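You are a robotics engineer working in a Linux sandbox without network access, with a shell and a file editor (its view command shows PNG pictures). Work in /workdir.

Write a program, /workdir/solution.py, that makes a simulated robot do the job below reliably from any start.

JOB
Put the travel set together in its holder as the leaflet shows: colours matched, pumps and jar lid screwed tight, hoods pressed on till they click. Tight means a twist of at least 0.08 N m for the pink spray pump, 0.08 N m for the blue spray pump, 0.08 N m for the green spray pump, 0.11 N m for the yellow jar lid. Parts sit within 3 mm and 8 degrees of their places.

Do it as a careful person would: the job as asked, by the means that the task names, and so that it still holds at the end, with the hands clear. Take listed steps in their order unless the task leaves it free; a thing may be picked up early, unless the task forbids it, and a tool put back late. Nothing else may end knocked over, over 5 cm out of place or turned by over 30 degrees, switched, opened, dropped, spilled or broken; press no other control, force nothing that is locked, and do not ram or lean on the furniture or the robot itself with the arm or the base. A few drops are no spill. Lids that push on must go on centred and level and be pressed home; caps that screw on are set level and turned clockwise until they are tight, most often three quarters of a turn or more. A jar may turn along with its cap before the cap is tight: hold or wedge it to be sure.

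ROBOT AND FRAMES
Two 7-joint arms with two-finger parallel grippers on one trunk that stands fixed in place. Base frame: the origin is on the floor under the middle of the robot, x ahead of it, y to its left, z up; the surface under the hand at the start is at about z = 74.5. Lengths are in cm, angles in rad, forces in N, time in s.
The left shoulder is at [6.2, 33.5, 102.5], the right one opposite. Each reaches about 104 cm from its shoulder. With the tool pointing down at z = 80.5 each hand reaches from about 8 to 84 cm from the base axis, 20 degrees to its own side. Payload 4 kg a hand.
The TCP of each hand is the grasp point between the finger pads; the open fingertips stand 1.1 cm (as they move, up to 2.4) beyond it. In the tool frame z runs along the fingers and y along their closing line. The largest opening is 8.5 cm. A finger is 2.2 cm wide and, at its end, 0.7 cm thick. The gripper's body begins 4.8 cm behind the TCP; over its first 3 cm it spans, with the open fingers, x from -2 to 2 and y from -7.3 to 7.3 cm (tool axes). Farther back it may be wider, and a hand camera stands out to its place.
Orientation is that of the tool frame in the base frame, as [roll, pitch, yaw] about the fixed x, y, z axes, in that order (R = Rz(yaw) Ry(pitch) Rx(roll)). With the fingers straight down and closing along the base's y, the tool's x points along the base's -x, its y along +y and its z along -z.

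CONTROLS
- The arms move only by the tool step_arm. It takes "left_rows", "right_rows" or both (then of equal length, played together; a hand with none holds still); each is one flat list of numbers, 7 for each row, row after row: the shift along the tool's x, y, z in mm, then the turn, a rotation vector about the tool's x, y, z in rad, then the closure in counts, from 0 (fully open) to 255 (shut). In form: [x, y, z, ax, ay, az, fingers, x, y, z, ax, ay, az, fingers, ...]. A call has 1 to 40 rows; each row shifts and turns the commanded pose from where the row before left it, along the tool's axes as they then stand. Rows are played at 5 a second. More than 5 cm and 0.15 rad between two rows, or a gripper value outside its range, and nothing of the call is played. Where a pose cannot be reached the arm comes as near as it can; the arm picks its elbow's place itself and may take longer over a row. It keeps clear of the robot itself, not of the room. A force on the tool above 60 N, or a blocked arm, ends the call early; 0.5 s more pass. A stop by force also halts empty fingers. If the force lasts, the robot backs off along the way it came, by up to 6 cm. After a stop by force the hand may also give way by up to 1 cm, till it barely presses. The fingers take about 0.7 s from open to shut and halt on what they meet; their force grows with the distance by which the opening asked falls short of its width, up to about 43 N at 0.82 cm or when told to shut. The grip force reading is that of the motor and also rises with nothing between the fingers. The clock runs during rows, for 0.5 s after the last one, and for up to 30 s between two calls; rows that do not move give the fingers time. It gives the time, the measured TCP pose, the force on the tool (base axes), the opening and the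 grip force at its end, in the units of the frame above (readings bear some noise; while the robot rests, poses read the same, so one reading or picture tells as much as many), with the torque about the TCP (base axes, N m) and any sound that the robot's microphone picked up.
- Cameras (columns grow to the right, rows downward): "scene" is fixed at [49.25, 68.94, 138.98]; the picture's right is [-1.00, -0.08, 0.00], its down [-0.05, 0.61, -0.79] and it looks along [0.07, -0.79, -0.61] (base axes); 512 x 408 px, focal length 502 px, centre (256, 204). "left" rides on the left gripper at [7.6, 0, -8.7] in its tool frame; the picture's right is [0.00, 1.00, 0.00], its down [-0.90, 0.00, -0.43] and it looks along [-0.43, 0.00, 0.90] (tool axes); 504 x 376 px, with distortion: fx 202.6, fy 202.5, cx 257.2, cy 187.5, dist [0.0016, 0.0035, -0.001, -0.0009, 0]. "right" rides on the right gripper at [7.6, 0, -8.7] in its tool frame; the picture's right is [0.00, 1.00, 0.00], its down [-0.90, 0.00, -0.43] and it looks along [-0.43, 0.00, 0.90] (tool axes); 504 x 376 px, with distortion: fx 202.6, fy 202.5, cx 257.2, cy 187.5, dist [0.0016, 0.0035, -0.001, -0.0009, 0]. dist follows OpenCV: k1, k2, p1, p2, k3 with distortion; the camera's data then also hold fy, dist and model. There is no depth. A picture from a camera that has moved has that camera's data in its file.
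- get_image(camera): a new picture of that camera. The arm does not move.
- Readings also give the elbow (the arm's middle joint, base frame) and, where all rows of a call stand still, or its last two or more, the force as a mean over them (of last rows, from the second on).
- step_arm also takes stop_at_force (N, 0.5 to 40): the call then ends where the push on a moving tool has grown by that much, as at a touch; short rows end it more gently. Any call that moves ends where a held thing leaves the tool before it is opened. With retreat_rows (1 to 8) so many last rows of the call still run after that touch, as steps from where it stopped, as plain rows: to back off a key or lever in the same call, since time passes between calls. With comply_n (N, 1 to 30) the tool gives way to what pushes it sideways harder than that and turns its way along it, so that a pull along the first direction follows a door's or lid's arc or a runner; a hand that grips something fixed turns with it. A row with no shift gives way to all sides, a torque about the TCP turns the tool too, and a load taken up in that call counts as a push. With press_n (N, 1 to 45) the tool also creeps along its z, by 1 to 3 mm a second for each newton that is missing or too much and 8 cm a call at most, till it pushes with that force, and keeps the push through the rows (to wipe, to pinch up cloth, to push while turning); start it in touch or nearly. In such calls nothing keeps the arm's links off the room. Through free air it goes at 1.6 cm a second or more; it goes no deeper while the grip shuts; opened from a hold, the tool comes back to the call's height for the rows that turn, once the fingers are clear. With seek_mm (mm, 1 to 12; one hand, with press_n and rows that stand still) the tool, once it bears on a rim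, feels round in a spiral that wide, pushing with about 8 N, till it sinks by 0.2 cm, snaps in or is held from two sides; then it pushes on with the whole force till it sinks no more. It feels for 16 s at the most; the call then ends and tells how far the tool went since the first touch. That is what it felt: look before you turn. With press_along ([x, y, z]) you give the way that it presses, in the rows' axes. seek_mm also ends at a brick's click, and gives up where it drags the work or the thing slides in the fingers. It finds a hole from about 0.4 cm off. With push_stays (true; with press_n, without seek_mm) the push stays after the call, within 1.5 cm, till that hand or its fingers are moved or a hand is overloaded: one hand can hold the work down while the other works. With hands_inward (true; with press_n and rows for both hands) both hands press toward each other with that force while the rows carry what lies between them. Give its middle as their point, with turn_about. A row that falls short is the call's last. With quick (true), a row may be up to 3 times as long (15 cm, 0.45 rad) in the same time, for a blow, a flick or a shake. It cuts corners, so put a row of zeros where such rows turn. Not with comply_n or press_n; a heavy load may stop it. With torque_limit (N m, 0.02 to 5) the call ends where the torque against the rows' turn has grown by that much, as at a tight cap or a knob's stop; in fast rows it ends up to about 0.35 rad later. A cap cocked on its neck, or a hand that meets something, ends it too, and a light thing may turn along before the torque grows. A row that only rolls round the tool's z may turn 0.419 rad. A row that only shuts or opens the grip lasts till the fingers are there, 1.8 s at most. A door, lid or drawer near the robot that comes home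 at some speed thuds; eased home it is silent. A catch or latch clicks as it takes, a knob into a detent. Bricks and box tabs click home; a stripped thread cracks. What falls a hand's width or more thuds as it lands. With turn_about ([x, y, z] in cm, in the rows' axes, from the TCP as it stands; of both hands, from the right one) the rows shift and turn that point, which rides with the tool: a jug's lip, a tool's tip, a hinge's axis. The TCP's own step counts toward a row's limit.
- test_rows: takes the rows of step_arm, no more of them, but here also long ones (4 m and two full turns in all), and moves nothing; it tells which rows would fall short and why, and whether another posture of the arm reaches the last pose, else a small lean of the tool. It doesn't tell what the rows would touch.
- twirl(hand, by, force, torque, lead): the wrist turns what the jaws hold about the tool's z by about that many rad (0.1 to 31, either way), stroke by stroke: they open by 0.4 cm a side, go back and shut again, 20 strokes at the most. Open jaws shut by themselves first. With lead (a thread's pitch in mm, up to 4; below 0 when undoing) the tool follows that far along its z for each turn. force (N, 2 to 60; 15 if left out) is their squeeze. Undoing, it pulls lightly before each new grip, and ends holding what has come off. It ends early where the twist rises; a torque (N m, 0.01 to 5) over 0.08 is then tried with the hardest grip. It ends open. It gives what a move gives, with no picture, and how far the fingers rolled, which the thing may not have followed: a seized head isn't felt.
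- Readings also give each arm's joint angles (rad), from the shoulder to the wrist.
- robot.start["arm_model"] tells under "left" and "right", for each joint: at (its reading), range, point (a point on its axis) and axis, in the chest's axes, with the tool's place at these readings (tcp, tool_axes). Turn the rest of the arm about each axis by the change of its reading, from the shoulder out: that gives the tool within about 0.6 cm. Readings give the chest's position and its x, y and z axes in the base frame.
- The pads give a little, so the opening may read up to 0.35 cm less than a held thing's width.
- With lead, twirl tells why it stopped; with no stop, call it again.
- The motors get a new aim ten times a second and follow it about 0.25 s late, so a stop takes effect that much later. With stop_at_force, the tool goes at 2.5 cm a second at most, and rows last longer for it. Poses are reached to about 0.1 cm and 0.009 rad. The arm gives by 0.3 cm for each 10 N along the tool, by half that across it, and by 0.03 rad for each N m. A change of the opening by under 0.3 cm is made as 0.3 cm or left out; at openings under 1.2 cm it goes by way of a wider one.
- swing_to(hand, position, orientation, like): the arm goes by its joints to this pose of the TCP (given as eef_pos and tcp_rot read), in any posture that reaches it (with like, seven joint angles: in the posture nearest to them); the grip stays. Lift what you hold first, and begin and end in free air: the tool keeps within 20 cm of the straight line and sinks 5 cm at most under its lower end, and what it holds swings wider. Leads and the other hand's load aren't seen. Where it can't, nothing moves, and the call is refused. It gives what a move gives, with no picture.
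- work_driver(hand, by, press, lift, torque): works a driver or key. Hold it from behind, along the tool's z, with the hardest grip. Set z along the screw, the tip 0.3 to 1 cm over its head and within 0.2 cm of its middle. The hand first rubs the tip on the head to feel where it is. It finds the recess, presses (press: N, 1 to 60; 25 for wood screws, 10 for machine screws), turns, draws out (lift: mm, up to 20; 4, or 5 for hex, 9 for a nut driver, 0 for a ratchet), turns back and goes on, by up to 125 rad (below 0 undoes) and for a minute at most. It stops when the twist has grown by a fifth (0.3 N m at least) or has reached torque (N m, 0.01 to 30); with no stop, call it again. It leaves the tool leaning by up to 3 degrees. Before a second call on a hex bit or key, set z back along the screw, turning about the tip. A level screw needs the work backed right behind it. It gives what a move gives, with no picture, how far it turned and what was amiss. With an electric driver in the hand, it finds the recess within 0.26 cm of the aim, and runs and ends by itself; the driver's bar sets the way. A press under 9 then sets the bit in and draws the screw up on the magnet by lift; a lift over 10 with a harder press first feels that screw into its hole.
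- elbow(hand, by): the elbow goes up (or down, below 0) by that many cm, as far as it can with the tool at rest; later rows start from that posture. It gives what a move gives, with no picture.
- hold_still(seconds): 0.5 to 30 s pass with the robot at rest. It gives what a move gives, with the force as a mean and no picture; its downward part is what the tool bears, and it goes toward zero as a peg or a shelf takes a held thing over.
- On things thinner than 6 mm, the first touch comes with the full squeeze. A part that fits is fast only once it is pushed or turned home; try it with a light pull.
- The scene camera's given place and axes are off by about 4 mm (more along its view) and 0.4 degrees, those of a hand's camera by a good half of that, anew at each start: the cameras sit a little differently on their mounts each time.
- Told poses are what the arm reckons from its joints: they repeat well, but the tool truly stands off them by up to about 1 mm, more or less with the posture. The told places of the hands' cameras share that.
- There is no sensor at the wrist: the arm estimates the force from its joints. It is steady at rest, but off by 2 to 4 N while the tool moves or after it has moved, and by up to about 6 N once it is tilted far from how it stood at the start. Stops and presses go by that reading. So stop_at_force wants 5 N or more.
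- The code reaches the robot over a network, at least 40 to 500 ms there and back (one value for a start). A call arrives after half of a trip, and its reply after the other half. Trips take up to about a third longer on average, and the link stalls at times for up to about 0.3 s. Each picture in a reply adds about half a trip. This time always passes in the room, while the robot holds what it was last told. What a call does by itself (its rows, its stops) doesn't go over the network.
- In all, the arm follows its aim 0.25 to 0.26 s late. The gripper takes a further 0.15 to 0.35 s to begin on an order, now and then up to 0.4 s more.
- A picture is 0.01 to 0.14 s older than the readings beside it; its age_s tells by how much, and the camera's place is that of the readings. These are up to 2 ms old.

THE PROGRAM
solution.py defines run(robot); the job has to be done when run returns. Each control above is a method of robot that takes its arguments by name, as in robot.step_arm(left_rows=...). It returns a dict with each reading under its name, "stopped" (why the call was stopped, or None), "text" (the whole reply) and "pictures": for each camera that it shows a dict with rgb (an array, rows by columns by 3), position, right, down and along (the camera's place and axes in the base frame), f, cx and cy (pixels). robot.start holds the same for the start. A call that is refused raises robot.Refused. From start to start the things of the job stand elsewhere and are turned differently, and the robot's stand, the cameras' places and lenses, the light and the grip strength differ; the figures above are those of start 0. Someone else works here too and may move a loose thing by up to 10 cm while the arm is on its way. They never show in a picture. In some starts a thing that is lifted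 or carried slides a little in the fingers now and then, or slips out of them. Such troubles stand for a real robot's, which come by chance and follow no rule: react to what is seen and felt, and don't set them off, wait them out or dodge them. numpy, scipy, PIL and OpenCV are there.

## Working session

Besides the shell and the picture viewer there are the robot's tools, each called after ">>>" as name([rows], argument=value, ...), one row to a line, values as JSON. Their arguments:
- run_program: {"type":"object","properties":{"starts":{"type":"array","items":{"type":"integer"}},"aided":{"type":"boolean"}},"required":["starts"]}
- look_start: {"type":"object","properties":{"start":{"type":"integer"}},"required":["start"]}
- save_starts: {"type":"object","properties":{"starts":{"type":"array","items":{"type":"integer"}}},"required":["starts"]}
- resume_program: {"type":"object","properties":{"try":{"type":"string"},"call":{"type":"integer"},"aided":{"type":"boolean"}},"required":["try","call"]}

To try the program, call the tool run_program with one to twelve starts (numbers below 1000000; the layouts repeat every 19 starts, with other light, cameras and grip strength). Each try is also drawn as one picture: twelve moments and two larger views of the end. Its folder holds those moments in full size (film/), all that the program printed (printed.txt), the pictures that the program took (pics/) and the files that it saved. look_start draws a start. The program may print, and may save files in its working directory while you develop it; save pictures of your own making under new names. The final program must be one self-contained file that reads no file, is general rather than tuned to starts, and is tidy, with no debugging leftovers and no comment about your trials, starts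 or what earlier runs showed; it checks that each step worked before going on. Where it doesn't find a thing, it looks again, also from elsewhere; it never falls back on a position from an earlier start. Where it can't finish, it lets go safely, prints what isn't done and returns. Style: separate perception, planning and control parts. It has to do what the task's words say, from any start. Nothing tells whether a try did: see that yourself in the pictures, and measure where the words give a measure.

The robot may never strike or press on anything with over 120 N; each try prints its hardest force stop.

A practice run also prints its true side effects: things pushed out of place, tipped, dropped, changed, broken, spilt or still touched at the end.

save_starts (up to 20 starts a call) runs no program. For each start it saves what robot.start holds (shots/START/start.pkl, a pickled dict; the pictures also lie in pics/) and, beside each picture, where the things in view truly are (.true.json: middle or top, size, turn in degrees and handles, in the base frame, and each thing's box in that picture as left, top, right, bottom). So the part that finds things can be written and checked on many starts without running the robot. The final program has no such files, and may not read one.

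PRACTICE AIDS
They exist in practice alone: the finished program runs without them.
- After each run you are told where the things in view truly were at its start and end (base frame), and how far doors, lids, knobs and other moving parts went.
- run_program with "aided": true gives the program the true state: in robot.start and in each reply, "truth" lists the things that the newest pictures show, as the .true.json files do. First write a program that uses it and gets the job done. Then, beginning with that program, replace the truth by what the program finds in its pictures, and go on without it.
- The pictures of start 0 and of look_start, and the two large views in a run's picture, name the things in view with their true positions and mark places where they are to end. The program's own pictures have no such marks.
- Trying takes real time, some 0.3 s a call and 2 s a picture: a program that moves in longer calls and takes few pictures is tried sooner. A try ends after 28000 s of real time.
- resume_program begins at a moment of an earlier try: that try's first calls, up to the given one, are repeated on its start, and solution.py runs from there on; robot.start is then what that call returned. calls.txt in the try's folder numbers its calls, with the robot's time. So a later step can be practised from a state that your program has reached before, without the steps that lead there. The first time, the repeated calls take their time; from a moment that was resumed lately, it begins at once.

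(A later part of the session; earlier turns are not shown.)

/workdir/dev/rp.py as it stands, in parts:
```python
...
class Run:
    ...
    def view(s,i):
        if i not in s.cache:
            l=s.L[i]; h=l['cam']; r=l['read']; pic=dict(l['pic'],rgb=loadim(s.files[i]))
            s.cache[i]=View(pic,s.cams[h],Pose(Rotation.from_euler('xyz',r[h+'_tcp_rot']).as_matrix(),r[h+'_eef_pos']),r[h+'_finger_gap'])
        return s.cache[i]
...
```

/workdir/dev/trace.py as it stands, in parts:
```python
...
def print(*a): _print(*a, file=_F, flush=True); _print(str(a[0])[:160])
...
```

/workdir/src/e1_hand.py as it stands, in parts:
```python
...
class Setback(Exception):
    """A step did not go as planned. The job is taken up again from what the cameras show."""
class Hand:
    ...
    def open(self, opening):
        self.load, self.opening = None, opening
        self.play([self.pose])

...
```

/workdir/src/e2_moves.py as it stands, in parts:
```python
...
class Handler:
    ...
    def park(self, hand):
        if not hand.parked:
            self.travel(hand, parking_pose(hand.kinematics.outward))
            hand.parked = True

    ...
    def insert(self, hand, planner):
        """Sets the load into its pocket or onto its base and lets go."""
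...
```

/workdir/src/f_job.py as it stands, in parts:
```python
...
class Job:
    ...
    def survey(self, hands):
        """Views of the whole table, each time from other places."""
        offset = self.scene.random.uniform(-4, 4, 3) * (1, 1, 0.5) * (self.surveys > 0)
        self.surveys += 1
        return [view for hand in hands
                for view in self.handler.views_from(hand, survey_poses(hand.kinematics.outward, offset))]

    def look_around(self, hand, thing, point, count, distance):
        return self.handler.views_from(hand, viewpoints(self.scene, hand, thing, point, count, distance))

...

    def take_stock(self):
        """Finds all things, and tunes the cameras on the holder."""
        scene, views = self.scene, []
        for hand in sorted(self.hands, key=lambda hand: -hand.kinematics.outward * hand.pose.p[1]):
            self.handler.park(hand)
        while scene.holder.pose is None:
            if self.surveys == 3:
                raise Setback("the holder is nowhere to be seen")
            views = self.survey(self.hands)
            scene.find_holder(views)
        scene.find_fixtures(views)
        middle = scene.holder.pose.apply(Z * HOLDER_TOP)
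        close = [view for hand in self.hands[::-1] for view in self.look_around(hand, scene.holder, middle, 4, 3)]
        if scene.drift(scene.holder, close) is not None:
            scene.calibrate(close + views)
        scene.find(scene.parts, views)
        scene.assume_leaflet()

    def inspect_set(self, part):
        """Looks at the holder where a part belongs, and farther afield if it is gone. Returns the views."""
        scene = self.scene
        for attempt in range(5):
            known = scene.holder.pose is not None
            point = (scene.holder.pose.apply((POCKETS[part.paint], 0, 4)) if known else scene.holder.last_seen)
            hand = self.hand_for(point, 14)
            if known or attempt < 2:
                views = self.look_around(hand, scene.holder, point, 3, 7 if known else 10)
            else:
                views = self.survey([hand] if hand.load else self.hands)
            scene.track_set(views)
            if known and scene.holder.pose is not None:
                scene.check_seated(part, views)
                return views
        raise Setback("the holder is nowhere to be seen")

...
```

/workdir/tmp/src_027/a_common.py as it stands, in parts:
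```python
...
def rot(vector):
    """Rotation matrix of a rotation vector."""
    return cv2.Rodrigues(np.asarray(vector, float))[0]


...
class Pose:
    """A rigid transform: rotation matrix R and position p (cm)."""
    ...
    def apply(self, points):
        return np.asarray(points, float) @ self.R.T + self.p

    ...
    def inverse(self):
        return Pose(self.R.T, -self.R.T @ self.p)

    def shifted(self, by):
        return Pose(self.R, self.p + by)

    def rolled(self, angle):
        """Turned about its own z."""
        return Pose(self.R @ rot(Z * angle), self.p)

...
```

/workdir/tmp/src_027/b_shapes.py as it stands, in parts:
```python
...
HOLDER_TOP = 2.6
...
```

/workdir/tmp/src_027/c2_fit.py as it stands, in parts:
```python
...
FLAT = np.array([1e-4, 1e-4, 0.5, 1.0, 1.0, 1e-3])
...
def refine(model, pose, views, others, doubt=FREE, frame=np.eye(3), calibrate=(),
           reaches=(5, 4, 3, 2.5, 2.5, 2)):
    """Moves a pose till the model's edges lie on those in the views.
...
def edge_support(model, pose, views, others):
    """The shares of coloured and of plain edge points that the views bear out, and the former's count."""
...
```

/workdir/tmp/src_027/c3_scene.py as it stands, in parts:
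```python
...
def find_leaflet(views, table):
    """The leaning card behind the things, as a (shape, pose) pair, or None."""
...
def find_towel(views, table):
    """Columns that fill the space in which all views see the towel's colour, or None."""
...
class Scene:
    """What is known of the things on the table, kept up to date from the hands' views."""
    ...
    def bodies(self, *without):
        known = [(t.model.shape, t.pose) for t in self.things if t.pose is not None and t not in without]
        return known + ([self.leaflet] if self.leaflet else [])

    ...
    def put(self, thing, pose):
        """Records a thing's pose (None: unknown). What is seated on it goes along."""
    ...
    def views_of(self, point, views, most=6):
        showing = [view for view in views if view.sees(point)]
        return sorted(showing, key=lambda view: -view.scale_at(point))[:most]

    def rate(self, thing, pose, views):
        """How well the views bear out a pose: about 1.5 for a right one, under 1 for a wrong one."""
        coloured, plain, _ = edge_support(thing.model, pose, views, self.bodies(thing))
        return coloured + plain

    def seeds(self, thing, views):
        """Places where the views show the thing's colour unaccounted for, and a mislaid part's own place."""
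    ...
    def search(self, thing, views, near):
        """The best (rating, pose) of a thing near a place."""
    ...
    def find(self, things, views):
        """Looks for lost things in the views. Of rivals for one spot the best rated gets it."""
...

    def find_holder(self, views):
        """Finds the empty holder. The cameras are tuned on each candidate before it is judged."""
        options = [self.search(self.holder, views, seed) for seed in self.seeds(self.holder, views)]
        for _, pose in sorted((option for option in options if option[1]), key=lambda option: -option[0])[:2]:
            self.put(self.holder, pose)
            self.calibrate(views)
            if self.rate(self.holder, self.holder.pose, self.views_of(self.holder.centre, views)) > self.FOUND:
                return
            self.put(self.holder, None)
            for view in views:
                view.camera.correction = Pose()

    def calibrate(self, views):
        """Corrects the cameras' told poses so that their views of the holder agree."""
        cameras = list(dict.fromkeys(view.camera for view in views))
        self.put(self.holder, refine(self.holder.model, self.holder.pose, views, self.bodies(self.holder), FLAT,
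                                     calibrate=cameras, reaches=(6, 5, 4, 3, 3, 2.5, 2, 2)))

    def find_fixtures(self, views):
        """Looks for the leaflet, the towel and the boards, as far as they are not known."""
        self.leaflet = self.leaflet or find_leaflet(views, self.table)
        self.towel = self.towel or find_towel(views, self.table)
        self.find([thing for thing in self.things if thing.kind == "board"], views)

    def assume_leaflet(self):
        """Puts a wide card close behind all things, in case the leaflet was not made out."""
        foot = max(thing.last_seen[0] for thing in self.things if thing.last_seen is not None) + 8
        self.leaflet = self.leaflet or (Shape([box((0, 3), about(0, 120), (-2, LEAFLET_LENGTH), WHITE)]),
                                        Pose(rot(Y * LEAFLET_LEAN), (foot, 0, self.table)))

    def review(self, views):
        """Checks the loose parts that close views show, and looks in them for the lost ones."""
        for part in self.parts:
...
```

```bash
cd /workdir && cat src/d3_grasp.py src/d2_space.py
```

```text
# ======================================================================== planning: grasps

MOST_TILT = np.radians(62)
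MOST_SLANT = 0.6
RELEASE_MARGIN = 0.9
STAND_OFF = 3.5
NUDGE = 2.4
PROOF_TURN = 0.3


@dataclass(frozen=True, eq=False)
class Grip:
    """A way to hold a part: its pose in the tool frame, its width there, and how poor a hold that is."""

    held: Pose
    width: float
    cost: float = 0.0


@dataclass
class Transfer:
    """A planned move of a part. Without a resting pose it goes to its place in the set."""

    hand: "Hand"
    grip: Grip
    tool: Pose
    opening: float
    cost: float
    rest: Pose = None


def make_grip(part, section, lean, height, depth, offset=0.0, roll=0.0):
    """The grip on one solid of a part, the fingertips a depth past the axis at a height; None if it is none."""
    shape = part.model.shape
    width, axes = 2 * shape.half[section, 0], pointing_down(roll, lean)
    held = Pose(axes, Z * height + axes @ (offset, 0, depth - fingertip(width))).inverse()
    levels = shape.centre[section, 2] + np.linspace(-1, 1, 30) * shape.half[section, 2]
    across, _, along = held.apply(np.outer(levels, Z)).T
    cover = np.clip(np.minimum(fingertip(width) - along, 1.1 - np.abs(across)) / 0.5, 0, 1)
    contact, (across, _, along) = cover.mean() * np.ptp(levels), held.apply(part.model.outline).T
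    if contact < 0.35 or np.any((along < -2.6) & (np.abs(across) < 2.3)):
        return None
    wider = [solid for solid, half in zip(shape.solids, shape.half) if 2 * half[0] > width + 0.01]
    if wider and not part.is_square and Shape(wider).distance(held.local(hand_points(width))).min() < 0.3:
        return None
    return Grip(held, width, 2.5 / min(contact, 1.8) + 0.8 * abs(lean) + 2.5 * (section > 0) + 1.5 * (offset != 0))


def grips(part, random):
    """Ways to hold a part, best first: regular ones on its main body, and random ones for tight spots."""
    shape = part.model.shape
    found = [make_grip(part, 0, *values) for values in itertools.product(
        np.radians(np.arange(-165, 181, 15)), FITS[part.kind].pinch_heights, (0.25, 0.5, 0.9))]
    for section in random.integers(0, 1 if part.is_square else len(shape.solids), 1500):
        reach = shape.half[section, 2] + 0.5
        found.append(make_grip(
            part, section, random.uniform(-np.pi, np.pi), shape.centre[section, 2] + random.uniform(-reach, reach),
            random.uniform(0.2, 0.9), random.uniform(-0.6, 0.6), 0 if part.is_square else random.uniform(-0.13, 0.13)))
    return sorted(filter(None, found), key=lambda grip: grip.cost)


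def rolled_variants(part, pose):
    """The poses in which a part looks the same as in this one; of a round part, one has its y level."""
    if part.is_square:
        return [pose.rolled(angle) for angle in np.arange(4) * np.pi / 2]
    level = np.arctan2(pose.R[2, 1], pose.R[2, 0])
    return [pose.rolled(level + angle) for angle in np.arange(24) * np.pi / 12]


def stood_off(tool):
    """The tool drawn back from a grip, as steeply as the pads can slide along the part."""
    return tool.shifted(STAND_OFF * unit(Z - tool.R[2, 1] * tool.R[:, 1]))


def centred(part, held, width):
    """A part's pose in the tool frame once the fingers have shut on it and set it straight between them."""
    across = held.R[1] * (1, 1, 0)
    if part.is_square:
        across *= np.abs(across) == np.abs(across).max()
    turn, pinch = held.R @ turn_onto(unit(across), held.R[1]), Z * held.local(Z * fingertip(width))[2]
    return Pose(turn, held.apply(pinch) * (1, 0, 1) - turn @ pinch)


def cheapest(options):
    """Of (cost, ...) tuples the rest of the cheapest one; None if none is feasible."""
    cost, *choice = min(options, key=lambda option: option[0], default=(np.inf,))
    return choice if cost < np.inf else None


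class Planner:
    """Plans how the hands take, set down, turn and press one part, with all else as it now stands.

    Costs get some random spread, so that another try after a setback goes another way. Once the part
    is in a hand there is some leeway, as it never lies in the fingers quite as planned.
    """

    def __init__(self, scene, hands, part, spread):
        self.scene, self.hands, self.part, self.fit = scene, hands, part, FITS[part.kind]
        self.terrain, self.spread, self.known = Terrain(scene, part), spread, {}
        self.leeway = 0.0 if part.pose else 0.2

    def posture(self, hand, tool, outline=HAND_OUTLINE):
        """The cost for the arm of a tool pose that is reached straight from above."""
        across = -hand.kinematics.outward * tool.p[1]
        cost = hand.kinematics.solve(tool)[1] if across < 28 else np.inf
        if cost < np.inf:
            cost += angle_between(tool.axis, -Z) ** 4 + 0.4 * hand.parked + 0.15 * max(across - 14, 0)
            cost += 0.5 * hand.kinematics.solve(cruising(self.scene, tool, outline))[1]
        return cost + self.spread * self.scene.random.random()

    def room(self, grip, pose, margins, overrun):
        """The (cost, pose, opening) for each look-alike of a part's pose at which the hand fits around it."""
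        options, in_part = [], grip.held.inverse()
        for variant in rolled_variants(self.part, pose):
            tool, fitting = (variant @ in_part).shifted(-Z * overrun), []
            slant = abs(tool.R[2, 1])
            if tool.axis[2] > -np.cos(MOST_TILT + self.leeway) or slant > MOST_SLANT + self.leeway:
                continue
            for margin in margins:
                points = hand_points(grip.width, grip.width + margin)
                cost = self.terrain.penalty(tool, points)
                if cost < np.inf and slant > 0.05:
                    cost = max(cost, self.terrain.penalty(stood_off(tool), points))
                if cost == np.inf:
                    break
                cost += 1.0 / margin + 4 * slant + 1.2 * max(-tool.R[2, 0], 0)
                fitting.append((cost, variant, grip.width + margin))
            options += sorted(fitting, key=lambda option: option[0])[:1]
        return options

    def best_pose(self, hand, grip, pose, seating=False):
        """The best (cost, pose, opening) for a hand to take or leave the part there, or to seat it."""
        if (grip, pose) not in self.known:
            self.known[grip, pose] = (self.room(grip, pose, (RELEASE_MARGIN,), self.fit.overrun - self.leeway)
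                                      if seating else self.room(grip, pose, (0.7, 1.2, 1.9), -3 * self.leeway))
        if (hand, grip, pose) not in self.known:
            outline, in_part = outline_with(self.part, grip.held), grip.held.inverse()
            options = [(cost + self.posture(hand, variant @ in_part, outline), variant, opening)
                       for cost, variant, opening in self.known[grip, pose]]
            self.known[hand, grip, pose] = min([(np.inf, None, None)] + options, key=lambda option: option[0])
        return self.known[hand, grip, pose]

    def transfer(self, grips, start, end, seating, limit):
        """The best way under a cost limit to take the part at one pose and leave it at another, or None."""
        best = None
        for grip, hand in itertools.product(grips, self.hands):
            if grip.cost + 2.0 > limit:
                break
            cost = grip.cost
            for pose, seats in sorted([(start, False), (end, seating)], key=lambda s: (grip, s[0]) not in self.known):
                cost += self.best_pose(hand, grip, pose, seats)[0] if cost < limit else 0
            if cost < limit:
                _, variant, opening = self.best_pose(hand, grip, start)
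                best, limit = Transfer(hand, grip, variant @ grip.held.inverse(), opening, cost), cost - 0.7
        return best

    def plan(self, moves):
        """A transfer straight to the part's place or else to a free spot from which there is one.

        The more moves the part has had already, the more awkward a straight transfer may be.
        """
        ways, start, goal = grips(self.part, self.scene.random), self.part.pose, self.scene.goal(self.part)
        direct = self.transfer(ways, start, goal, True, 30)
        if direct and direct.cost < 11 + 3 * (self.spread + moves):
            return direct
        for limit, rest in itertools.product((11,) if direct else (11, 20), list(self.resting_poses())):
            first = self.transfer(ways, start, rest, False, direct.cost - 3 if direct else 30)
            if first and self.transfer(ways, rest, goal, True, limit + 3 * self.spread):
                first.rest = rest
                return first
        return direct

    def free_spots(self, count):
        """Level, empty places among the things on the table, those handiest for both arms first."""
        known = np.array([t.last_seen[:2] for t in self.scene.things if t.last_seen is not None], np.float32)
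        area, spots = cv2.convexHull(known), []
        for spot in GRID[::4, ::4].reshape(-1, 2):
            inside = cv2.pointPolygonTest(area, tuple(spot), True)
            if inside > -1:
                ground = self.terrain.around(spot, 1.0 + self.part.model.shape.radius)
                crowding = self.terrain.around(spot, 9.0).max() - ground.min()
                cost = 0.1 * np.linalg.norm(spot - (48, 0)) + 0.3 * crowding - 0.3 * min(inside, 5)
                if np.ptp(ground) < 0.1 and ground.min() < self.scene.table + BOARD_TOP + 0.1:
                    spots.append((cost + self.spread * self.scene.random.random(), np.append(spot, ground.min())))
        chosen = []
        for _, spot in sorted(spots, key=lambda entry: entry[0]):
            if len(chosen) < count and all(np.linalg.norm(spot - other) > 8 for other in chosen):
                chosen.append(spot)
        return chosen

    def resting_poses(self):
        """Poses in which the part stands or lies at a free spot; a lid on its rim leans the right way."""
        tips = {"pump": [np.pi / 2], "lid": [0.0, 1.4]}.get(self.part.kind, [0.0, np.pi / 2])
        for tip, spot in itertools.product(tips, self.free_spots(3)):
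            for yaw in (np.pi, -2.4, 2.4, -1.6, 1.6, -0.8, 0.8, 0.0)[:8 if tip else 2]:
                yield self.grounded(rot(Z * yaw) @ rot(Y * tip), spot)

    def hanging_poses(self, pose):
        """Poses in which the part touches down at a free spot without being tipped from this one."""
        for spot, yaw in itertools.product(self.free_spots(3), (0.0, 1.6, -1.6, np.pi)):
            yield self.grounded(rot(Z * yaw) @ pose.R, spot)

    def grounded(self, turn, spot):
        model = self.part.model
        return Pose(turn, spot - (turn @ model.shape.middle) * (1, 1, 0) - Z * (model.outline @ turn[2]).min())

    def nudge(self):
        """The hand, the pose of shut fingertips on top of the part, and a shift that drags it into the open."""
        spots, options = self.part.pose.apply(self.part.model.outline), []
        top = spots[spots[:, 2] > spots[:, 2].max() - 0.15].mean(0)
        shift = NUDGE * min(circle(1.0, 0.26), key=lambda way: self.terrain.around(top + 3 * way, 4.0).mean())
        for yaw, offset in itertools.product(spread(np.pi, 0.13), np.linspace(-0.9, 0.9, 7)):
            tool = Pose(pointing_down(yaw), top + offset * heading(yaw) + Z * fingertip(0.0))
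            cost = sum(self.terrain.penalty(tool.shifted(by), hand_points(0.0)) for by in (0 * shift, shift))
            if cost < np.inf:
                options += [(0.2 * cost + 3 * abs(offset) + self.posture(hand, tool), hand, tool, shift)
                            for hand in self.hands]
        return cheapest(options)

    def upright_tools(self, tip_height, *gaps):
        """For each hand, the (cost, pose, joints) of the tool above the seated part at yaws all round."""
        place = self.part.pose.p * (1, 1, 0) + Z * (tip_height + fingertip(gaps[0]))
        tools = [Pose(pointing_down(yaw), place) for yaw in -spread(np.pi, np.radians(5))]
        costs = [self.terrain.penalty(tool, hand_points(*gaps)) for tool in tools]
        return {hand: [(cost + self.posture(hand, tool), tool, hand.kinematics.solve(tool)[0])
                       for cost, tool in zip(costs, tools)] for hand in self.hands}

    def stroke(self):
        """The hand, the first pose and the angle of the best clockwise stroke on the seated cap, or None."""
        width, options = self.part.model.shape.width, []
        height = self.part.seat.pose.p[2] + self.fit.home_at + 0.6
        for hand, ring in self.upright_tools(height, width, width + RELEASE_MARGIN).items():
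            for first in range(len(ring)):
                worst, tool, joints = ring[first]
                for steps in range(1, 34):
                    cost, _, following = ring[(first + steps) % len(ring)]
                    if max(worst, cost) == np.inf or abs(following[6] - joints[6]) > 0.6:
                        break
                    worst, joints = max(worst, cost), following
                    angle = steps * np.radians(5) - PROOF_TURN
                    if angle > 0.1:
                        options.append((worst + 2.6 / angle, hand, tool, angle))
        return cheapest(options)

    def pressing(self):
        """The hand and the pose in which shut fingertips rest on top of the seated part, or None."""
        top = self.part.pose.p[2] + self.part.model.shape.high[2]
        options = [(cost + 0.1 * abs(joints[6] - hand.joints[6]), hand, tool)
                   for hand, ring in self.upright_tools(top, 0.0).items()
                   for cost, tool, joints in ring if cost < np.inf]
        return cheapest(options)
# ======================================================================== planning: free space

CRUISE = 13.5
CAMERA_MOUNT = np.array([7.6, 0.0, -8.7])
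HAND_OUTLINE = np.vstack([hand_shape(gap).skin(5.0) for gap in (0.0, 8.5)])


@functools.lru_cache(maxsize=None)
def hand_points(*gaps):
    """Points all over the hand at each of these openings, in the tool frame."""
    return np.unique(np.vstack([hand_shape(gap).skin(0.4) for gap in gaps]).round(2), axis=0)


class Terrain:
    """The heights of all that stands on the table, widened by several margins.

    A hand that is above them can come straight down to its pose and go straight up again. The towel
    may be brushed, and so counts only for the wider margins; a cap's own base only for the narrowest.
    """

    STEP, CORNER, SIZE = 0.15, np.array([10.0, -75.0]), np.array([640, 1000])
    MARGINS = np.array([0.15, 0.3, 0.5, 0.8, 1.3])
    PENALTIES = np.array([np.inf, 5.0, 2.0, 0.8, 0.3])

    def __init__(self, scene, part):
        base = part if part.is_square else scene.base_of(part)
        firm = self.heights(scene.table, scene.bodies(part))
        soft = self.heights(scene.table, scene.bodies(part, base) + ([scene.towel] if scene.towel else []))
        self.levels = np.dstack([self.widened(soft if i else firm, margin) for i, margin in enumerate(self.MARGINS)])

    def cells(self, points):
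        return np.clip(np.rint((points[..., :2] - self.CORNER) / self.STEP), 0, self.SIZE - 1).astype(int)

    def heights(self, table, bodies):
        heights = np.full(self.SIZE, table, np.float32)
        for shape, pose in bodies:
            for piece in (Shape([solid]) for solid, flat in zip(shape.solids, shape.flat) if not flat):
                corners = self.cells(pose.apply(list(itertools.product(*zip(piece.low, piece.high)))))
                cells = pixel_grid(corners.min(0), np.ptp(corners, axis=0) + 1)
                spots = np.column_stack([self.CORNER + cells * self.STEP, np.full(len(cells), table)])
                eye = spots.mean(0) + 1e4 * Z
                rays = unit(spots - eye)
                tops = eye[2] + piece.cast(pose.local(eye), rays @ pose.R)[0] * rays[:, 2]
                heights[tuple(cells.T)] = np.maximum(heights[tuple(cells.T)], tops)
        return heights

    def widened(self, heights, margin):
        span = np.arange(-int(margin / self.STEP + 0.3), int(margin / self.STEP + 0.3) + 1) * self.STEP
        return cv2.dilate(heights, (np.hypot(span, span[:, None]) < margin + 0.07).astype(np.uint8))

    def penalty(self, tool, points):
        """A cost for how near the hand comes to things; only the fingertips may come close from above."""
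        spots = tool.apply(points)
        room = 0.1 + np.clip((1 - points[:, 2:]) / 4, 0, 1) * self.MARGINS
        return self.PENALTIES[(spots[:, 2:] - room < self.levels[tuple(self.cells(spots).T)]).any(0)].sum()

    def around(self, point, radius):
        """The heights in a square around a point."""
        low, high = self.cells(point - radius), self.cells(point + radius) + 1
        return self.levels[low[0]:high[0], low[1]:high[1], 1]


def outline_with(part, held):
    """The outermost points of the hand and of a part in it."""
    return np.vstack([HAND_OUTLINE, held.apply(part.model.outline)])


def cruising(scene, tool, outline=HAND_OUTLINE):
    """The pose raised till the outline is above all things and clear of the leaflet."""
    spots = tool.apply(outline)
    rise = max(scene.table + CRUISE - spots[:, 2].min(), 0.0)
    while scene.leaflet and scene.leaflet[0].distance(scene.leaflet[1].local(spots + Z * rise)).min() < 2.0:
        rise += 1.0
    return tool.shifted(Z * rise)


def aloft(kinematics, tool):
    """The pose raised and drawn in to where the arm is free to change its posture."""
    return kinematics.drawn_in(tool.shifted(Z * max(TABLE_HEIGHT + 33 - tool.p[2], 0)), 35, 70)


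def routes(scene, kinematics, joints, start, goal, outline):
    """Paths between two cruising poses, rolling the tool either way round; the likelier one first."""
    swing = rotvec(turn_onto(start.axis, goal.axis))
    roll, final = rotvec((rot(swing) @ start.R).T @ goal.R)[2], kinematics.solve(goal)[0]
    expected = roll if final is None else kinematics.roll_between(joints, final)
    spans = [kinematics.span(start), kinematics.span(goal)]
    for total in sorted(roll + 2 * np.pi * np.arange(-1, 2), key=lambda total: abs(total - expected))[:2]:
        line = (Pose(rot(swing * share) @ start.R, start.p + share * (goal.p - start.p)).rolled(total * share)
                for share in np.linspace(0, 1, 50)[1:-1])
        yield [start] + [cruising(scene, kinematics.drawn_in(cruising(scene, pose, outline), min(spans + [35]),
                                                             max(spans + [68])), outline) for pose in line] + [goal]


def paced(path, stride, swing):
    """A path in even steps of no more than a stride (cm) and a swing (rad), without its start."""
    lengths = [max(np.divide(a.gap_to(b), (stride, swing)).max(), 1e-6) for a, b in zip(path, path[1:])]
    marks = np.concatenate([[0], np.cumsum(lengths)])
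    places = np.interp(np.linspace(0, marks[-1], int(marks[-1]) + 2)[1:-1], marks, np.arange(len(marks)))
    return [path[int(place)].toward(path[int(place) + 1], place % 1) for place in places] + [path[-1]]


def parking_pose(side):
    return Pose(pointing_down(np.pi), (41, side * 56, TABLE_HEIGHT + 25))


def survey_poses(side, offset):
    """Tool poses from which one hand (side 1: left, -1: right) sees its half of the table."""
    stations = [(70, 0, 48, 50), (0, 0, 58, 32), (270, 0, 54, 4), (200, -25, 50, 2),
                (200, 0, 47, 15), (180, -20, 57, 28), (180, 0, 49, 44)]
    return [Pose(pointing_down(side * np.radians(yaw), np.radians(lean)),
                 np.array([x, side * y, TABLE_HEIGHT + 27]) + offset) for yaw, lean, x, y in stations]


def viewpoints(scene, hand, thing, point, count, distance):
    """Tool poses that show a point, where a thing is or belongs, from well spread directions."""
    others, options = scene.bodies(thing), []
    targets = point + 0.8 * np.vstack([circle(1.0, 1.0), Z])
    for yaw, (nearer, lean) in itertools.product(spread(np.pi, 0.26), ((0, 0), (4, 0), (8, 0), (-5, 0.25), (6, -0.25))):
        tool = cruising(scene, Pose(pointing_down(yaw, lean), point + (distance - nearer) * heading(yaw)), hand.outline)
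        joints, cost = hand.kinematics.solve(tool)
        if joints is not None:
            rays = targets - tool.apply(CAMERA_MOUNT)
            depths = cast(others, tool.apply(CAMERA_MOUNT), unit(rays))[0]
            hidden = np.mean(depths < np.linalg.norm(rays, axis=1) - 1.0)
            cost += 4 * hidden + 0.1 * abs(nearer) + 2 * abs(lean) + 0.1 * abs(joints[6] - hand.joints[6])
            options.append((cost + 0.3 * scene.random.random(), yaw, joints[6], tool))
    chosen = []
    while options and len(chosen) < count:
        chosen.append(min(options, key=lambda option: option[0] + sum(
            2.5 * max(2 * np.pi / (count + 0.5) - angle_between(heading(option[1]), heading(other[1])), 0)
            for other in chosen)))
        options = [option for option in options if option[1] != chosen[-1][1]]
    chosen.sort(key=lambda option: option[2])
    if chosen and abs(chosen[0][2] - hand.joints[6]) > abs(chosen[-1][2] - hand.joints[6]):
        chosen.reverse()
    return [option[3] for option in chosen]
```

```bash
cd /workdir && cp -r src tmp/src_029 && python - <<'EOF'
import re
p='src/c3_scene.py'; s=open(p).read()
old=s[s.index('    def find_holder(self, views):'):s.index('    def assume_leaflet')]
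new='''    def find_holder(self, views):
        """Finds the empty holder. The cameras are tuned on each candidate before it is judged."""
        options = [self.search(self.holder, views, seed) for seed in self.seeds(self.holder, views)]
        for _, pose in sorted((option for option in options if option[1]), key=lambda option: -option[0])[:2]:
            self.put(self.holder, pose)
            if self.calibrate(views, [self.views_of(self.holder.centre, views)]):
                return

    def calibrate(self, views, witnesses):
        """Corrects the cameras' told poses so that their views of the holder agree, and tells whether they do.

        Each group of witnesses has to bear out the result, or else both it and the holder's pose are dropped.
        """
        holder, cameras = self.holder, list(dict.fromkeys(view.camera for view in views))
        pose = refine(holder.model, holder.pose, views, self.bodies(holder), FLAT,
                      calibrate=cameras, reaches=(6, 5, 4, 3, 3, 2.5, 2, 2))
        agreed = all(self.rate(holder, pose, group) > self.FOUND for group in witnesses if group)
        self.put(holder, pose if agreed else None)
        for camera in () if agreed else cameras:
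            camera.correction = Pose()
        return agreed

    def find_fixtures(self, views):
        """Looks for the leaflet and the towel, as far as they are not known, and for the boards."""
        self.leaflet = self.leaflet or find_leaflet(views, self.table)
        self.towel = self.towel or find_towel(views, self.table)
        boards = [thing for thing in self.things if thing.kind == "board"]
        for board in boards:
            self.put(board, None)
        self.find(boards, views)

'''
s=s.replace(old,new); open(p,'w').write(s)
p='src/f_job.py'; s=open(p).read()
old=s[s.index('    def take_stock(self):'):s.index('    def inspect_set')]
new='''    def take_stock(self):
        """Finds all things, and tunes the cameras on the holder: roughly from afar, then from close by."""
        scene, views = self.scene, []
        for hand in sorted(self.hands, key=lambda hand: -hand.kinematics.outward * hand.pose.p[1]):
            self.handler.park(hand)
        while scene.holder.pose is None:
            if self.surveys == 4:
                raise Setback("the holder is nowhere to be seen")
            views = self.survey(self.hands)
            scene.find_holder(views)
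            if scene.holder.pose is not None:
                scene.find_fixtures(views)
                middle = scene.holder.pose.apply(Z * HOLDER_TOP)
                close = [self.look_around(hand, scene.holder, middle, 4, 3) for hand in self.hands[::-1]]
                scene.calibrate(sum(close, views), close)
        scene.find_fixtures(views)
        scene.find(scene.parts, views)
        scene.assume_leaflet()

'''
s=s.replace(old,new); open(p,'w').write(s)
EOF
grep -n "calibrate\|find_fixtures" src/*.py dev/trace.py | cut -c1-160
cat > tmp/calt.py <<'EOF'
import sys; sys.path.insert(0,'/workdir/dev')
from rp import *
rng=np.random.default_rng(int(sys.argv[1]))
for name in sys.argv[2:]:
    R=Run(name)
    views=[R.view(i) for i in range(14)]; close=[R.view(i) for i in range(14,22)]
    R.scene(23); good={h:c.correction for h,c in R.cams.items()}
    if name=='029_start137': good={'left':Pose(rot(np.radians([.1,.11,.08])),(0.08,.12,-.76)),'right':Pose(rot(np.radians([-.16,.25,-.07])),(.36,-.08,-.3))}
    true=[v.told@good['left' if v.camera is R.cams['left'] else 'right'] for v in views+close]
    out=[]
    for trial in range(3):
        err={c:Pose(rot(rng.normal(size=3)*np.radians(0.3)),rng.normal(size=3)*(0.28,0.28,0.55)) for c in R.cams.values()}
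        for v,t in zip(views+close,true): v.told=t@err[v.camera].inverse()
        for c in R.cams.values(): c.correction=Pose()
        S=Scene(); S.find_holder(views)
        if S.holder.pose is None: out.append('nohold(%s)'%[e.p.round(2).tolist() for e in err.values()]); continue
        groups=[[v for v in close if v.camera is c] for c in R.cams.values()]
        ok=S.calibrate(views+close,groups)
        if not ok: out.append('disagree(%s)'%[e.p.round(2).tolist() for e in err.values()]); continue
        out.append('%s %s'%([round(float(S.rate(S.holder,S.holder.pose,g)),2) for g in groups],[round(float(np.linalg.norm(c.correction.p-err[c].p)),2) for c in R.cams.values()]))
    print(name,' | '.join(out),flush=True)
EOF
(python tmp/calt.py 1 $(ls runs | grep ^029_) > tmp/o1.txt 2>&1 &  python tmp/calt.py 2 $(ls runs | grep ^027_) > tmp/o2.txt 2>&1; wait); cat tmp/o1.txt tmp/o2.txt
```

```text
src/c2_fit.py:203:def refine(model, pose, views, others, doubt=FREE, frame=np.eye(3), calibrate=(),
src/c2_fit.py:208:    The cameras named in calibrate are corrected along with it.
src/c2_fit.py:211:    prior = np.diag(1 / np.concatenate([doubt] + [MOUNT] * len(calibrate)))
src/c2_fit.py:216:        drift += [part for c in calibrate for part in (rotvec(c.correction.R), c.correction.p)]
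src/c2_fit.py:220:            matrix.append(np.hstack([by_thing] + [by_camera * (c is view.camera) for c in calibrate]))
src/c2_fit.py:225:        for camera, (twist, shift) in zip(calibrate, step[1:]):
src/c3_scene.py:317:            if self.calibrate(views, [self.views_of(self.holder.centre, views)]):
src/c3_scene.py:320:    def calibrate(self, views, witnesses):
src/c3_scene.py:327:                      calibrate=cameras, reaches=(6, 5, 4, 3, 3, 2.5, 2, 2))
src/c3_scene.py:334:    def find_fixtures(self, views):
src/f_job.py:44:                scene.find_fixtures(views)
src/f_job.py:47:                scene.calibrate(sum(close, views), close)
src/f_job.py:48:        scene.find_fixtures(views)
029_start121 [1.75, 1.7] [0.03, 0.0] | [1.75, 1.7] [0.0, 0.0] | [1.75, 1.7] [0.01, 0.01]
029_start122 [1.75, 1.79] [0.0, 0.0] | [1.75, 1.79] [0.01, 0.01] | [1.75, 1.79] [0.01, 0.0]
029_start125 [1.76, 1.77] [0.02, 0.0] | [1.76, 1.77] [0.01, 0.01] | [1.76, 1.77] [0.01, 0.0]
029_start126 [1.57, 1.78] [0.02, 0.01] | [1.57, 1.78] [0.04, 0.01] | [1.57, 1.78] [0.0, 0.01]
029_start128 [1.8, 1.74] [0.0, 0.0] | [1.8, 1.74] [0.0, 0.01] | [1.8, 1.74] [0.0, 0.01]
029_start131 [1.79, 1.72] [0.01, 0.01] | disagree([[-0.45, 0.31, 0.09], [0.57, -0.3, 0.21]]) | [1.79, 1.72] [0.01, 0.01]
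029_start132 [1.63, 1.71] [0.01, 0.01] | [1.63, 1.71] [0.03, 0.0] | [1.63, 1.7] [0.02, 0.01]
029_start133 [1.65, 1.69] [0.02, 0.02] | [1.65, 1.68] [0.03, 0.02] | [1.65, 1.69] [0.04, 0.01]
029_start134 [1.72, 1.73] [0.0, 0.01] | [1.72, 1.73] [0.0, 0.01] | [1.72, 1.73] [0.01, 0.01]
029_start136 [1.68, 1.72] [0.0, 0.01] | [1.68, 1.72] [0.0, 0.01] | [1.68, 1.72] [0.01, 0.0]
029_start137 [1.79, 1.71] [0.02, 0.02] | [1.79, 1.71] [0.02, 0.01] | [1.79, 1.71] [0.01, 0.01]
029_start138 [1.67, 1.84] [0.01, 0.0] | [1.67, 1.84] [0.01, 0.01] | [1.67, 1.84] [0.0, 0.02]
027_start101 [1.76, 1.76] [0.01, 0.01] | [1.76, 1.76] [0.0, 0.01] | [1.76, 1.76] [0.02, 0.01]
027_start102 [1.69, 1.78] [0.01, 0.01] | [1.69, 1.78] [0.01, 0.01] | [1.69, 1.78] [0.01, 0.0]
027_start103 [1.72, 1.78] [0.0, 0.01] | [1.72, 1.78] [0.01, 0.01] | [1.72, 1.78] [0.01, 0.01]
027_start104 [1.76, 1.79] [0.01, 0.01] | [1.76, 1.79] [0.0, 0.0] | [1.76, 1.8] [0.02, 0.0]
027_start105 [1.76, 1.69] [0.01, 0.0] | [1.76, 1.69] [0.0, 0.0] | [1.76, 1.69] [0.02, 0.0]
027_start107 [1.84, 1.78] [0.01, 0.01] | [1.84, 1.78] [0.01, 0.01] | [1.84, 1.78] [0.03, 0.01]
027_start108 [1.75, 1.77] [0.02, 0.02] | [1.75, 1.78] [0.02, 0.02] | [1.75, 1.77] [0.01, 0.02]
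027_start110 [1.67, 1.68] [0.0, 0.0] | disagree([[-0.37, -0.44, -0.53], [0.43, 0.23, -0.14]]) | [1.67, 1.68] [0.0, 0.01]
027_start112 [1.78, 1.62] [0.01, 0.03] | [1.78, 1.63] [0.01, 0.01] | [1.78, 1.62] [0.0, 0.02]
027_start116 [1.74, 1.68] [0.01, 0.01] | [1.74, 1.68] [0.01, 0.01] | [1.74, 1.68] [0.02, 0.01]
027_start118 disagree([[-0.14, 0.08, 0.65], [-0.61, -0.03, 0.0]]) | [1.69, 1.7] [0.01, 0.02] | [1.69, 1.7] [0.01, 0.01]
027_start119 [1.76, 1.85] [0.01, 0.0] | [1.76, 1.85] [0.01, 0.01] | [1.76, 1.85] [0.01, 0.01]
```

```bash
cd /workdir && cat > tmp/calt2.py <<'EOF'
import sys; sys.path.insert(0,'/workdir/dev')
from rp import *
rng=np.random.default_rng(int(sys.argv[1]))
stats={}
VAR={'base':(6, 5, 4, 3, 3, 2.5, 2, 2),'wide':(10,9,8,7,6,5,4,3,3,2.5,2,2),'long':(7,7,7,6,6,5,5,4,3,2.5,2,2)}
for name in sys.argv[2:]:
    R=Run(name)
    views=[R.view(i) for i in range(14)]; close=[R.view(i) for i in range(14,22)]
    S0=R.scene(23); good={h:c.correction for h,c in R.cams.items()}
    if name=='029_start137': continue
    true=[v.told@good['left' if v.camera is R.cams['left'] else 'right'] for v in views+close]
    groups=[[v for v in close if v.camera is c] for c in R.cams.values()]
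    for trial in range(6):
        err={c:Pose(rot(rng.normal(size=3)*np.radians(0.35)),rng.normal(size=3)*(0.35,0.35,0.6)) for c in R.cams.values()}
        for v,t in zip(views+close,true): v.told=t@err[v.camera].inverse()
        start=S0.holder.pose.shifted(rng.normal(size=3)*(0.3,0.3,0)).rolled(rng.normal()*0.01)
        m=S0.holder.model; cams=list(R.cams.values())
        for k1,k2 in (('base','base'),('base','wide'),('wide','wide'),('long','long'),(None,'wide')):
            for c in cams: c.correction=Pose()
            p=start
            if k1: p=refine(m,p,views,[],FLAT,calibrate=cams,reaches=VAR[k1])
            p=refine(m,p,views+close,[],FLAT,calibrate=cams,reaches=VAR[k2])
            e=max(np.linalg.norm(c.correction.p-err[c].p) for c in cams)
            r=min(sum(edge_support(m,p,g,[])[:2]) for g in groups)
            stats.setdefault((k1,k2),[]).append((e,r))
for k,v in stats.items():
    v=np.array(v); bad=v[v[:,0]>0.12]; print(k,len(v),'bad',len(bad),bad.round(2).tolist(),'good min r',v[v[:,0]<=0.12,1].min().round(2))
EOF
export OMP_NUM_THREADS=1; (timeout 570 python tmp/calt2.py 1 $(ls runs | grep ^029_ | head -8) > tmp/o1.txt 2>&1 &  timeout 570 python tmp/calt2.py 2 $(ls runs | grep ^027_| tail -8) > tmp/o2.txt 2>&1; wait); cat tmp/o1.txt tmp/o2.txt
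```

```text
('base', 'base') 48 bad 3 [[0.23, 1.76], [1.28, 0.17], [0.18, 1.62]] good min r 1.57
('base', 'wide') 48 bad 0 [] good min r 1.57
('wide', 'wide') 48 bad 0 [] good min r 1.57
('long', 'long') 48 bad 0 [] good min r 1.57
(None, 'wide') 48 bad 0 [] good min r 1.57
('base', 'base') 48 bad 2 [[0.3, 1.41], [1.41, 0.46]] good min r 1.62
('base', 'wide') 48 bad 0 [] good min r 1.62
('wide', 'wide') 48 bad 0 [] good min r 1.62
('long', 'long') 48 bad 0 [] good min r 1.62
(None, 'wide') 48 bad 0 [] good min r 1.62
```

```bash
cd /workdir && sed -i 's/calibrate=cameras, reaches=(6, 5, 4, 3, 3, 2.5, 2, 2))/calibrate=cameras, reaches=(10, 9, 8, 7, 6, 5, 4, 3, 3, 2.5, 2, 2))/' src/c3_scene.py && sed -n 310,345p src/c3_scene.py && export OMP_NUM_THREADS=1; (timeout 560 python tmp/calt.py 1 $(ls runs | grep ^029_) > tmp/o1.txt 2>&1 &  timeout 560 python tmp/calt.py 2 $(ls runs | grep ^027_) > tmp/o2.txt 2>&1; wait); cat tmp/o1.txt tmp/o2.txt | cut -c1-140
```

```text
                           for score, found, other, seed in options if other is not thing]

    def find_holder(self, views):
        """Finds the empty holder. The cameras are tuned on each candidate before it is judged."""
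        options = [self.search(self.holder, views, seed) for seed in self.seeds(self.holder, views)]
        for _, pose in sorted((option for option in options if option[1]), key=lambda option: -option[0])[:2]:
            self.put(self.holder, pose)
            if self.calibrate(views, [self.views_of(self.holder.centre, views)]):
                return

    def calibrate(self, views, witnesses):
        """Corrects the cameras' told poses so that their views of the holder agree, and tells whether they do.

        Each group of witnesses has to bear out the result, or else both it and the holder's pose are dropped.
        """
        holder, cameras = self.holder, list(dict.fromkeys(view.camera for view in views))
        pose = refine(holder.model, holder.pose, views, self.bodies(holder), FLAT,
                      calibrate=cameras, reaches=(10, 9, 8, 7, 6, 5, 4, 3, 3, 2.5, 2, 2))
        agreed = all(self.rate(holder, pose, group) > self.FOUND for group in witnesses if group)
        self.put(holder, pose if agreed else None)
        for camera in () if agreed else cameras:
            camera.correction = Pose()
        return agreed

    def find_fixtures(self, views):
        """Looks for the leaflet and the towel, as far as they are not known, and for the boards."""
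        self.leaflet = self.leaflet or find_leaflet(views, self.table)
        self.towel = self.towel or find_towel(views, self.table)
        boards = [thing for thing in self.things if thing.kind == "board"]
        for board in boards:
            self.put(board, None)
        self.find(boards, views)

    def assume_leaflet(self):
        """Puts a wide card close behind all things, in case the leaflet was not made out."""
        foot = max(thing.last_seen[0] for thing in self.things if thing.last_seen is not None) + 8
029_start121 [1.75, 1.7] [0.03, 0.0] | [1.75, 1.7] [0.0, 0.0] | [1.75, 1.7] [0.01, 0.01]
029_start122 [1.75, 1.79] [0.0, 0.0] | [1.75, 1.79] [0.01, 0.01] | [1.75, 1.79] [0.01, 0.0]
029_start125 [1.76, 1.77] [0.02, 0.0] | [1.76, 1.77] [0.01, 0.01] | [1.76, 1.77] [0.01, 0.0]
029_start126 [1.57, 1.78] [0.02, 0.01] | [1.57, 1.78] [0.04, 0.01] | [1.57, 1.78] [0.0, 0.01]
029_start128 [1.8, 1.74] [0.0, 0.0] | [1.8, 1.74] [0.0, 0.01] | [1.8, 1.74] [0.0, 0.01]
029_start131 [1.79, 1.72] [0.01, 0.01] | [1.79, 1.72] [0.0, 0.01] | [1.79, 1.72] [0.01, 0.01]
029_start132 [1.63, 1.71] [0.01, 0.01] | [1.63, 1.71] [0.03, 0.0] | [1.63, 1.7] [0.02, 0.01]
029_start133 [1.65, 1.69] [0.02, 0.02] | [1.65, 1.68] [0.03, 0.02] | [1.65, 1.69] [0.04, 0.01]
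029_start134 [1.72, 1.73] [0.0, 0.01] | [1.73, 1.73] [0.0, 0.01] | [1.72, 1.73] [0.01, 0.01]
029_start136 [1.68, 1.72] [0.0, 0.01] | [1.68, 1.72] [0.0, 0.01] | [1.68, 1.72] [0.01, 0.0]
029_start137 [1.79, 1.71] [0.02, 0.02] | [1.79, 1.71] [0.02, 0.01] | [1.79, 1.71] [0.01, 0.01]
029_start138 [1.67, 1.84] [0.01, 0.0] | [1.67, 1.84] [0.01, 0.01] | [1.67, 1.84] [0.0, 0.02]
027_start101 [1.76, 1.76] [0.01, 0.01] | [1.76, 1.76] [0.0, 0.01] | [1.76, 1.76] [0.02, 0.01]
027_start102 [1.69, 1.78] [0.01, 0.01] | [1.69, 1.78] [0.01, 0.01] | [1.69, 1.78] [0.01, 0.0]
027_start103 [1.72, 1.78] [0.0, 0.01] | [1.72, 1.78] [0.01, 0.01] | [1.72, 1.78] [0.01, 0.01]
027_start104 [1.76, 1.79] [0.01, 0.01] | [1.76, 1.79] [0.0, 0.0] | [1.76, 1.79] [0.02, 0.0]
027_start105 [1.76, 1.69] [0.01, 0.0] | [1.76, 1.69] [0.0, 0.0] | [1.76, 1.69] [0.02, 0.0]
027_start107 [1.84, 1.78] [0.01, 0.01] | [1.84, 1.78] [0.01, 0.01] | [1.84, 1.78] [0.03, 0.01]
027_start108 [1.75, 1.77] [0.02, 0.02] | [1.75, 1.78] [0.02, 0.02] | [1.75, 1.77] [0.01, 0.02]
027_start110 [1.67, 1.68] [0.0, 0.0] | [1.67, 1.68] [0.01, 0.01] | [1.67, 1.68] [0.0, 0.01]
027_start112 [1.78, 1.62] [0.01, 0.03] | [1.78, 1.63] [0.01, 0.01] | [1.78, 1.62] [0.0, 0.02]
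027_start116 [1.74, 1.68] [0.01, 0.01] | [1.74, 1.68] [0.01, 0.01] | [1.74, 1.68] [0.02, 0.01]
027_start118 [1.69, 1.7] [0.01, 0.02] | [1.69, 1.7] [0.01, 0.02] | [1.69, 1.7] [0.01, 0.01]
027_start119 [1.76, 1.85] [0.01, 0.0] | [1.76, 1.85] [0.01, 0.01] | [1.76, 1.85] [0.01, 0.01]
```

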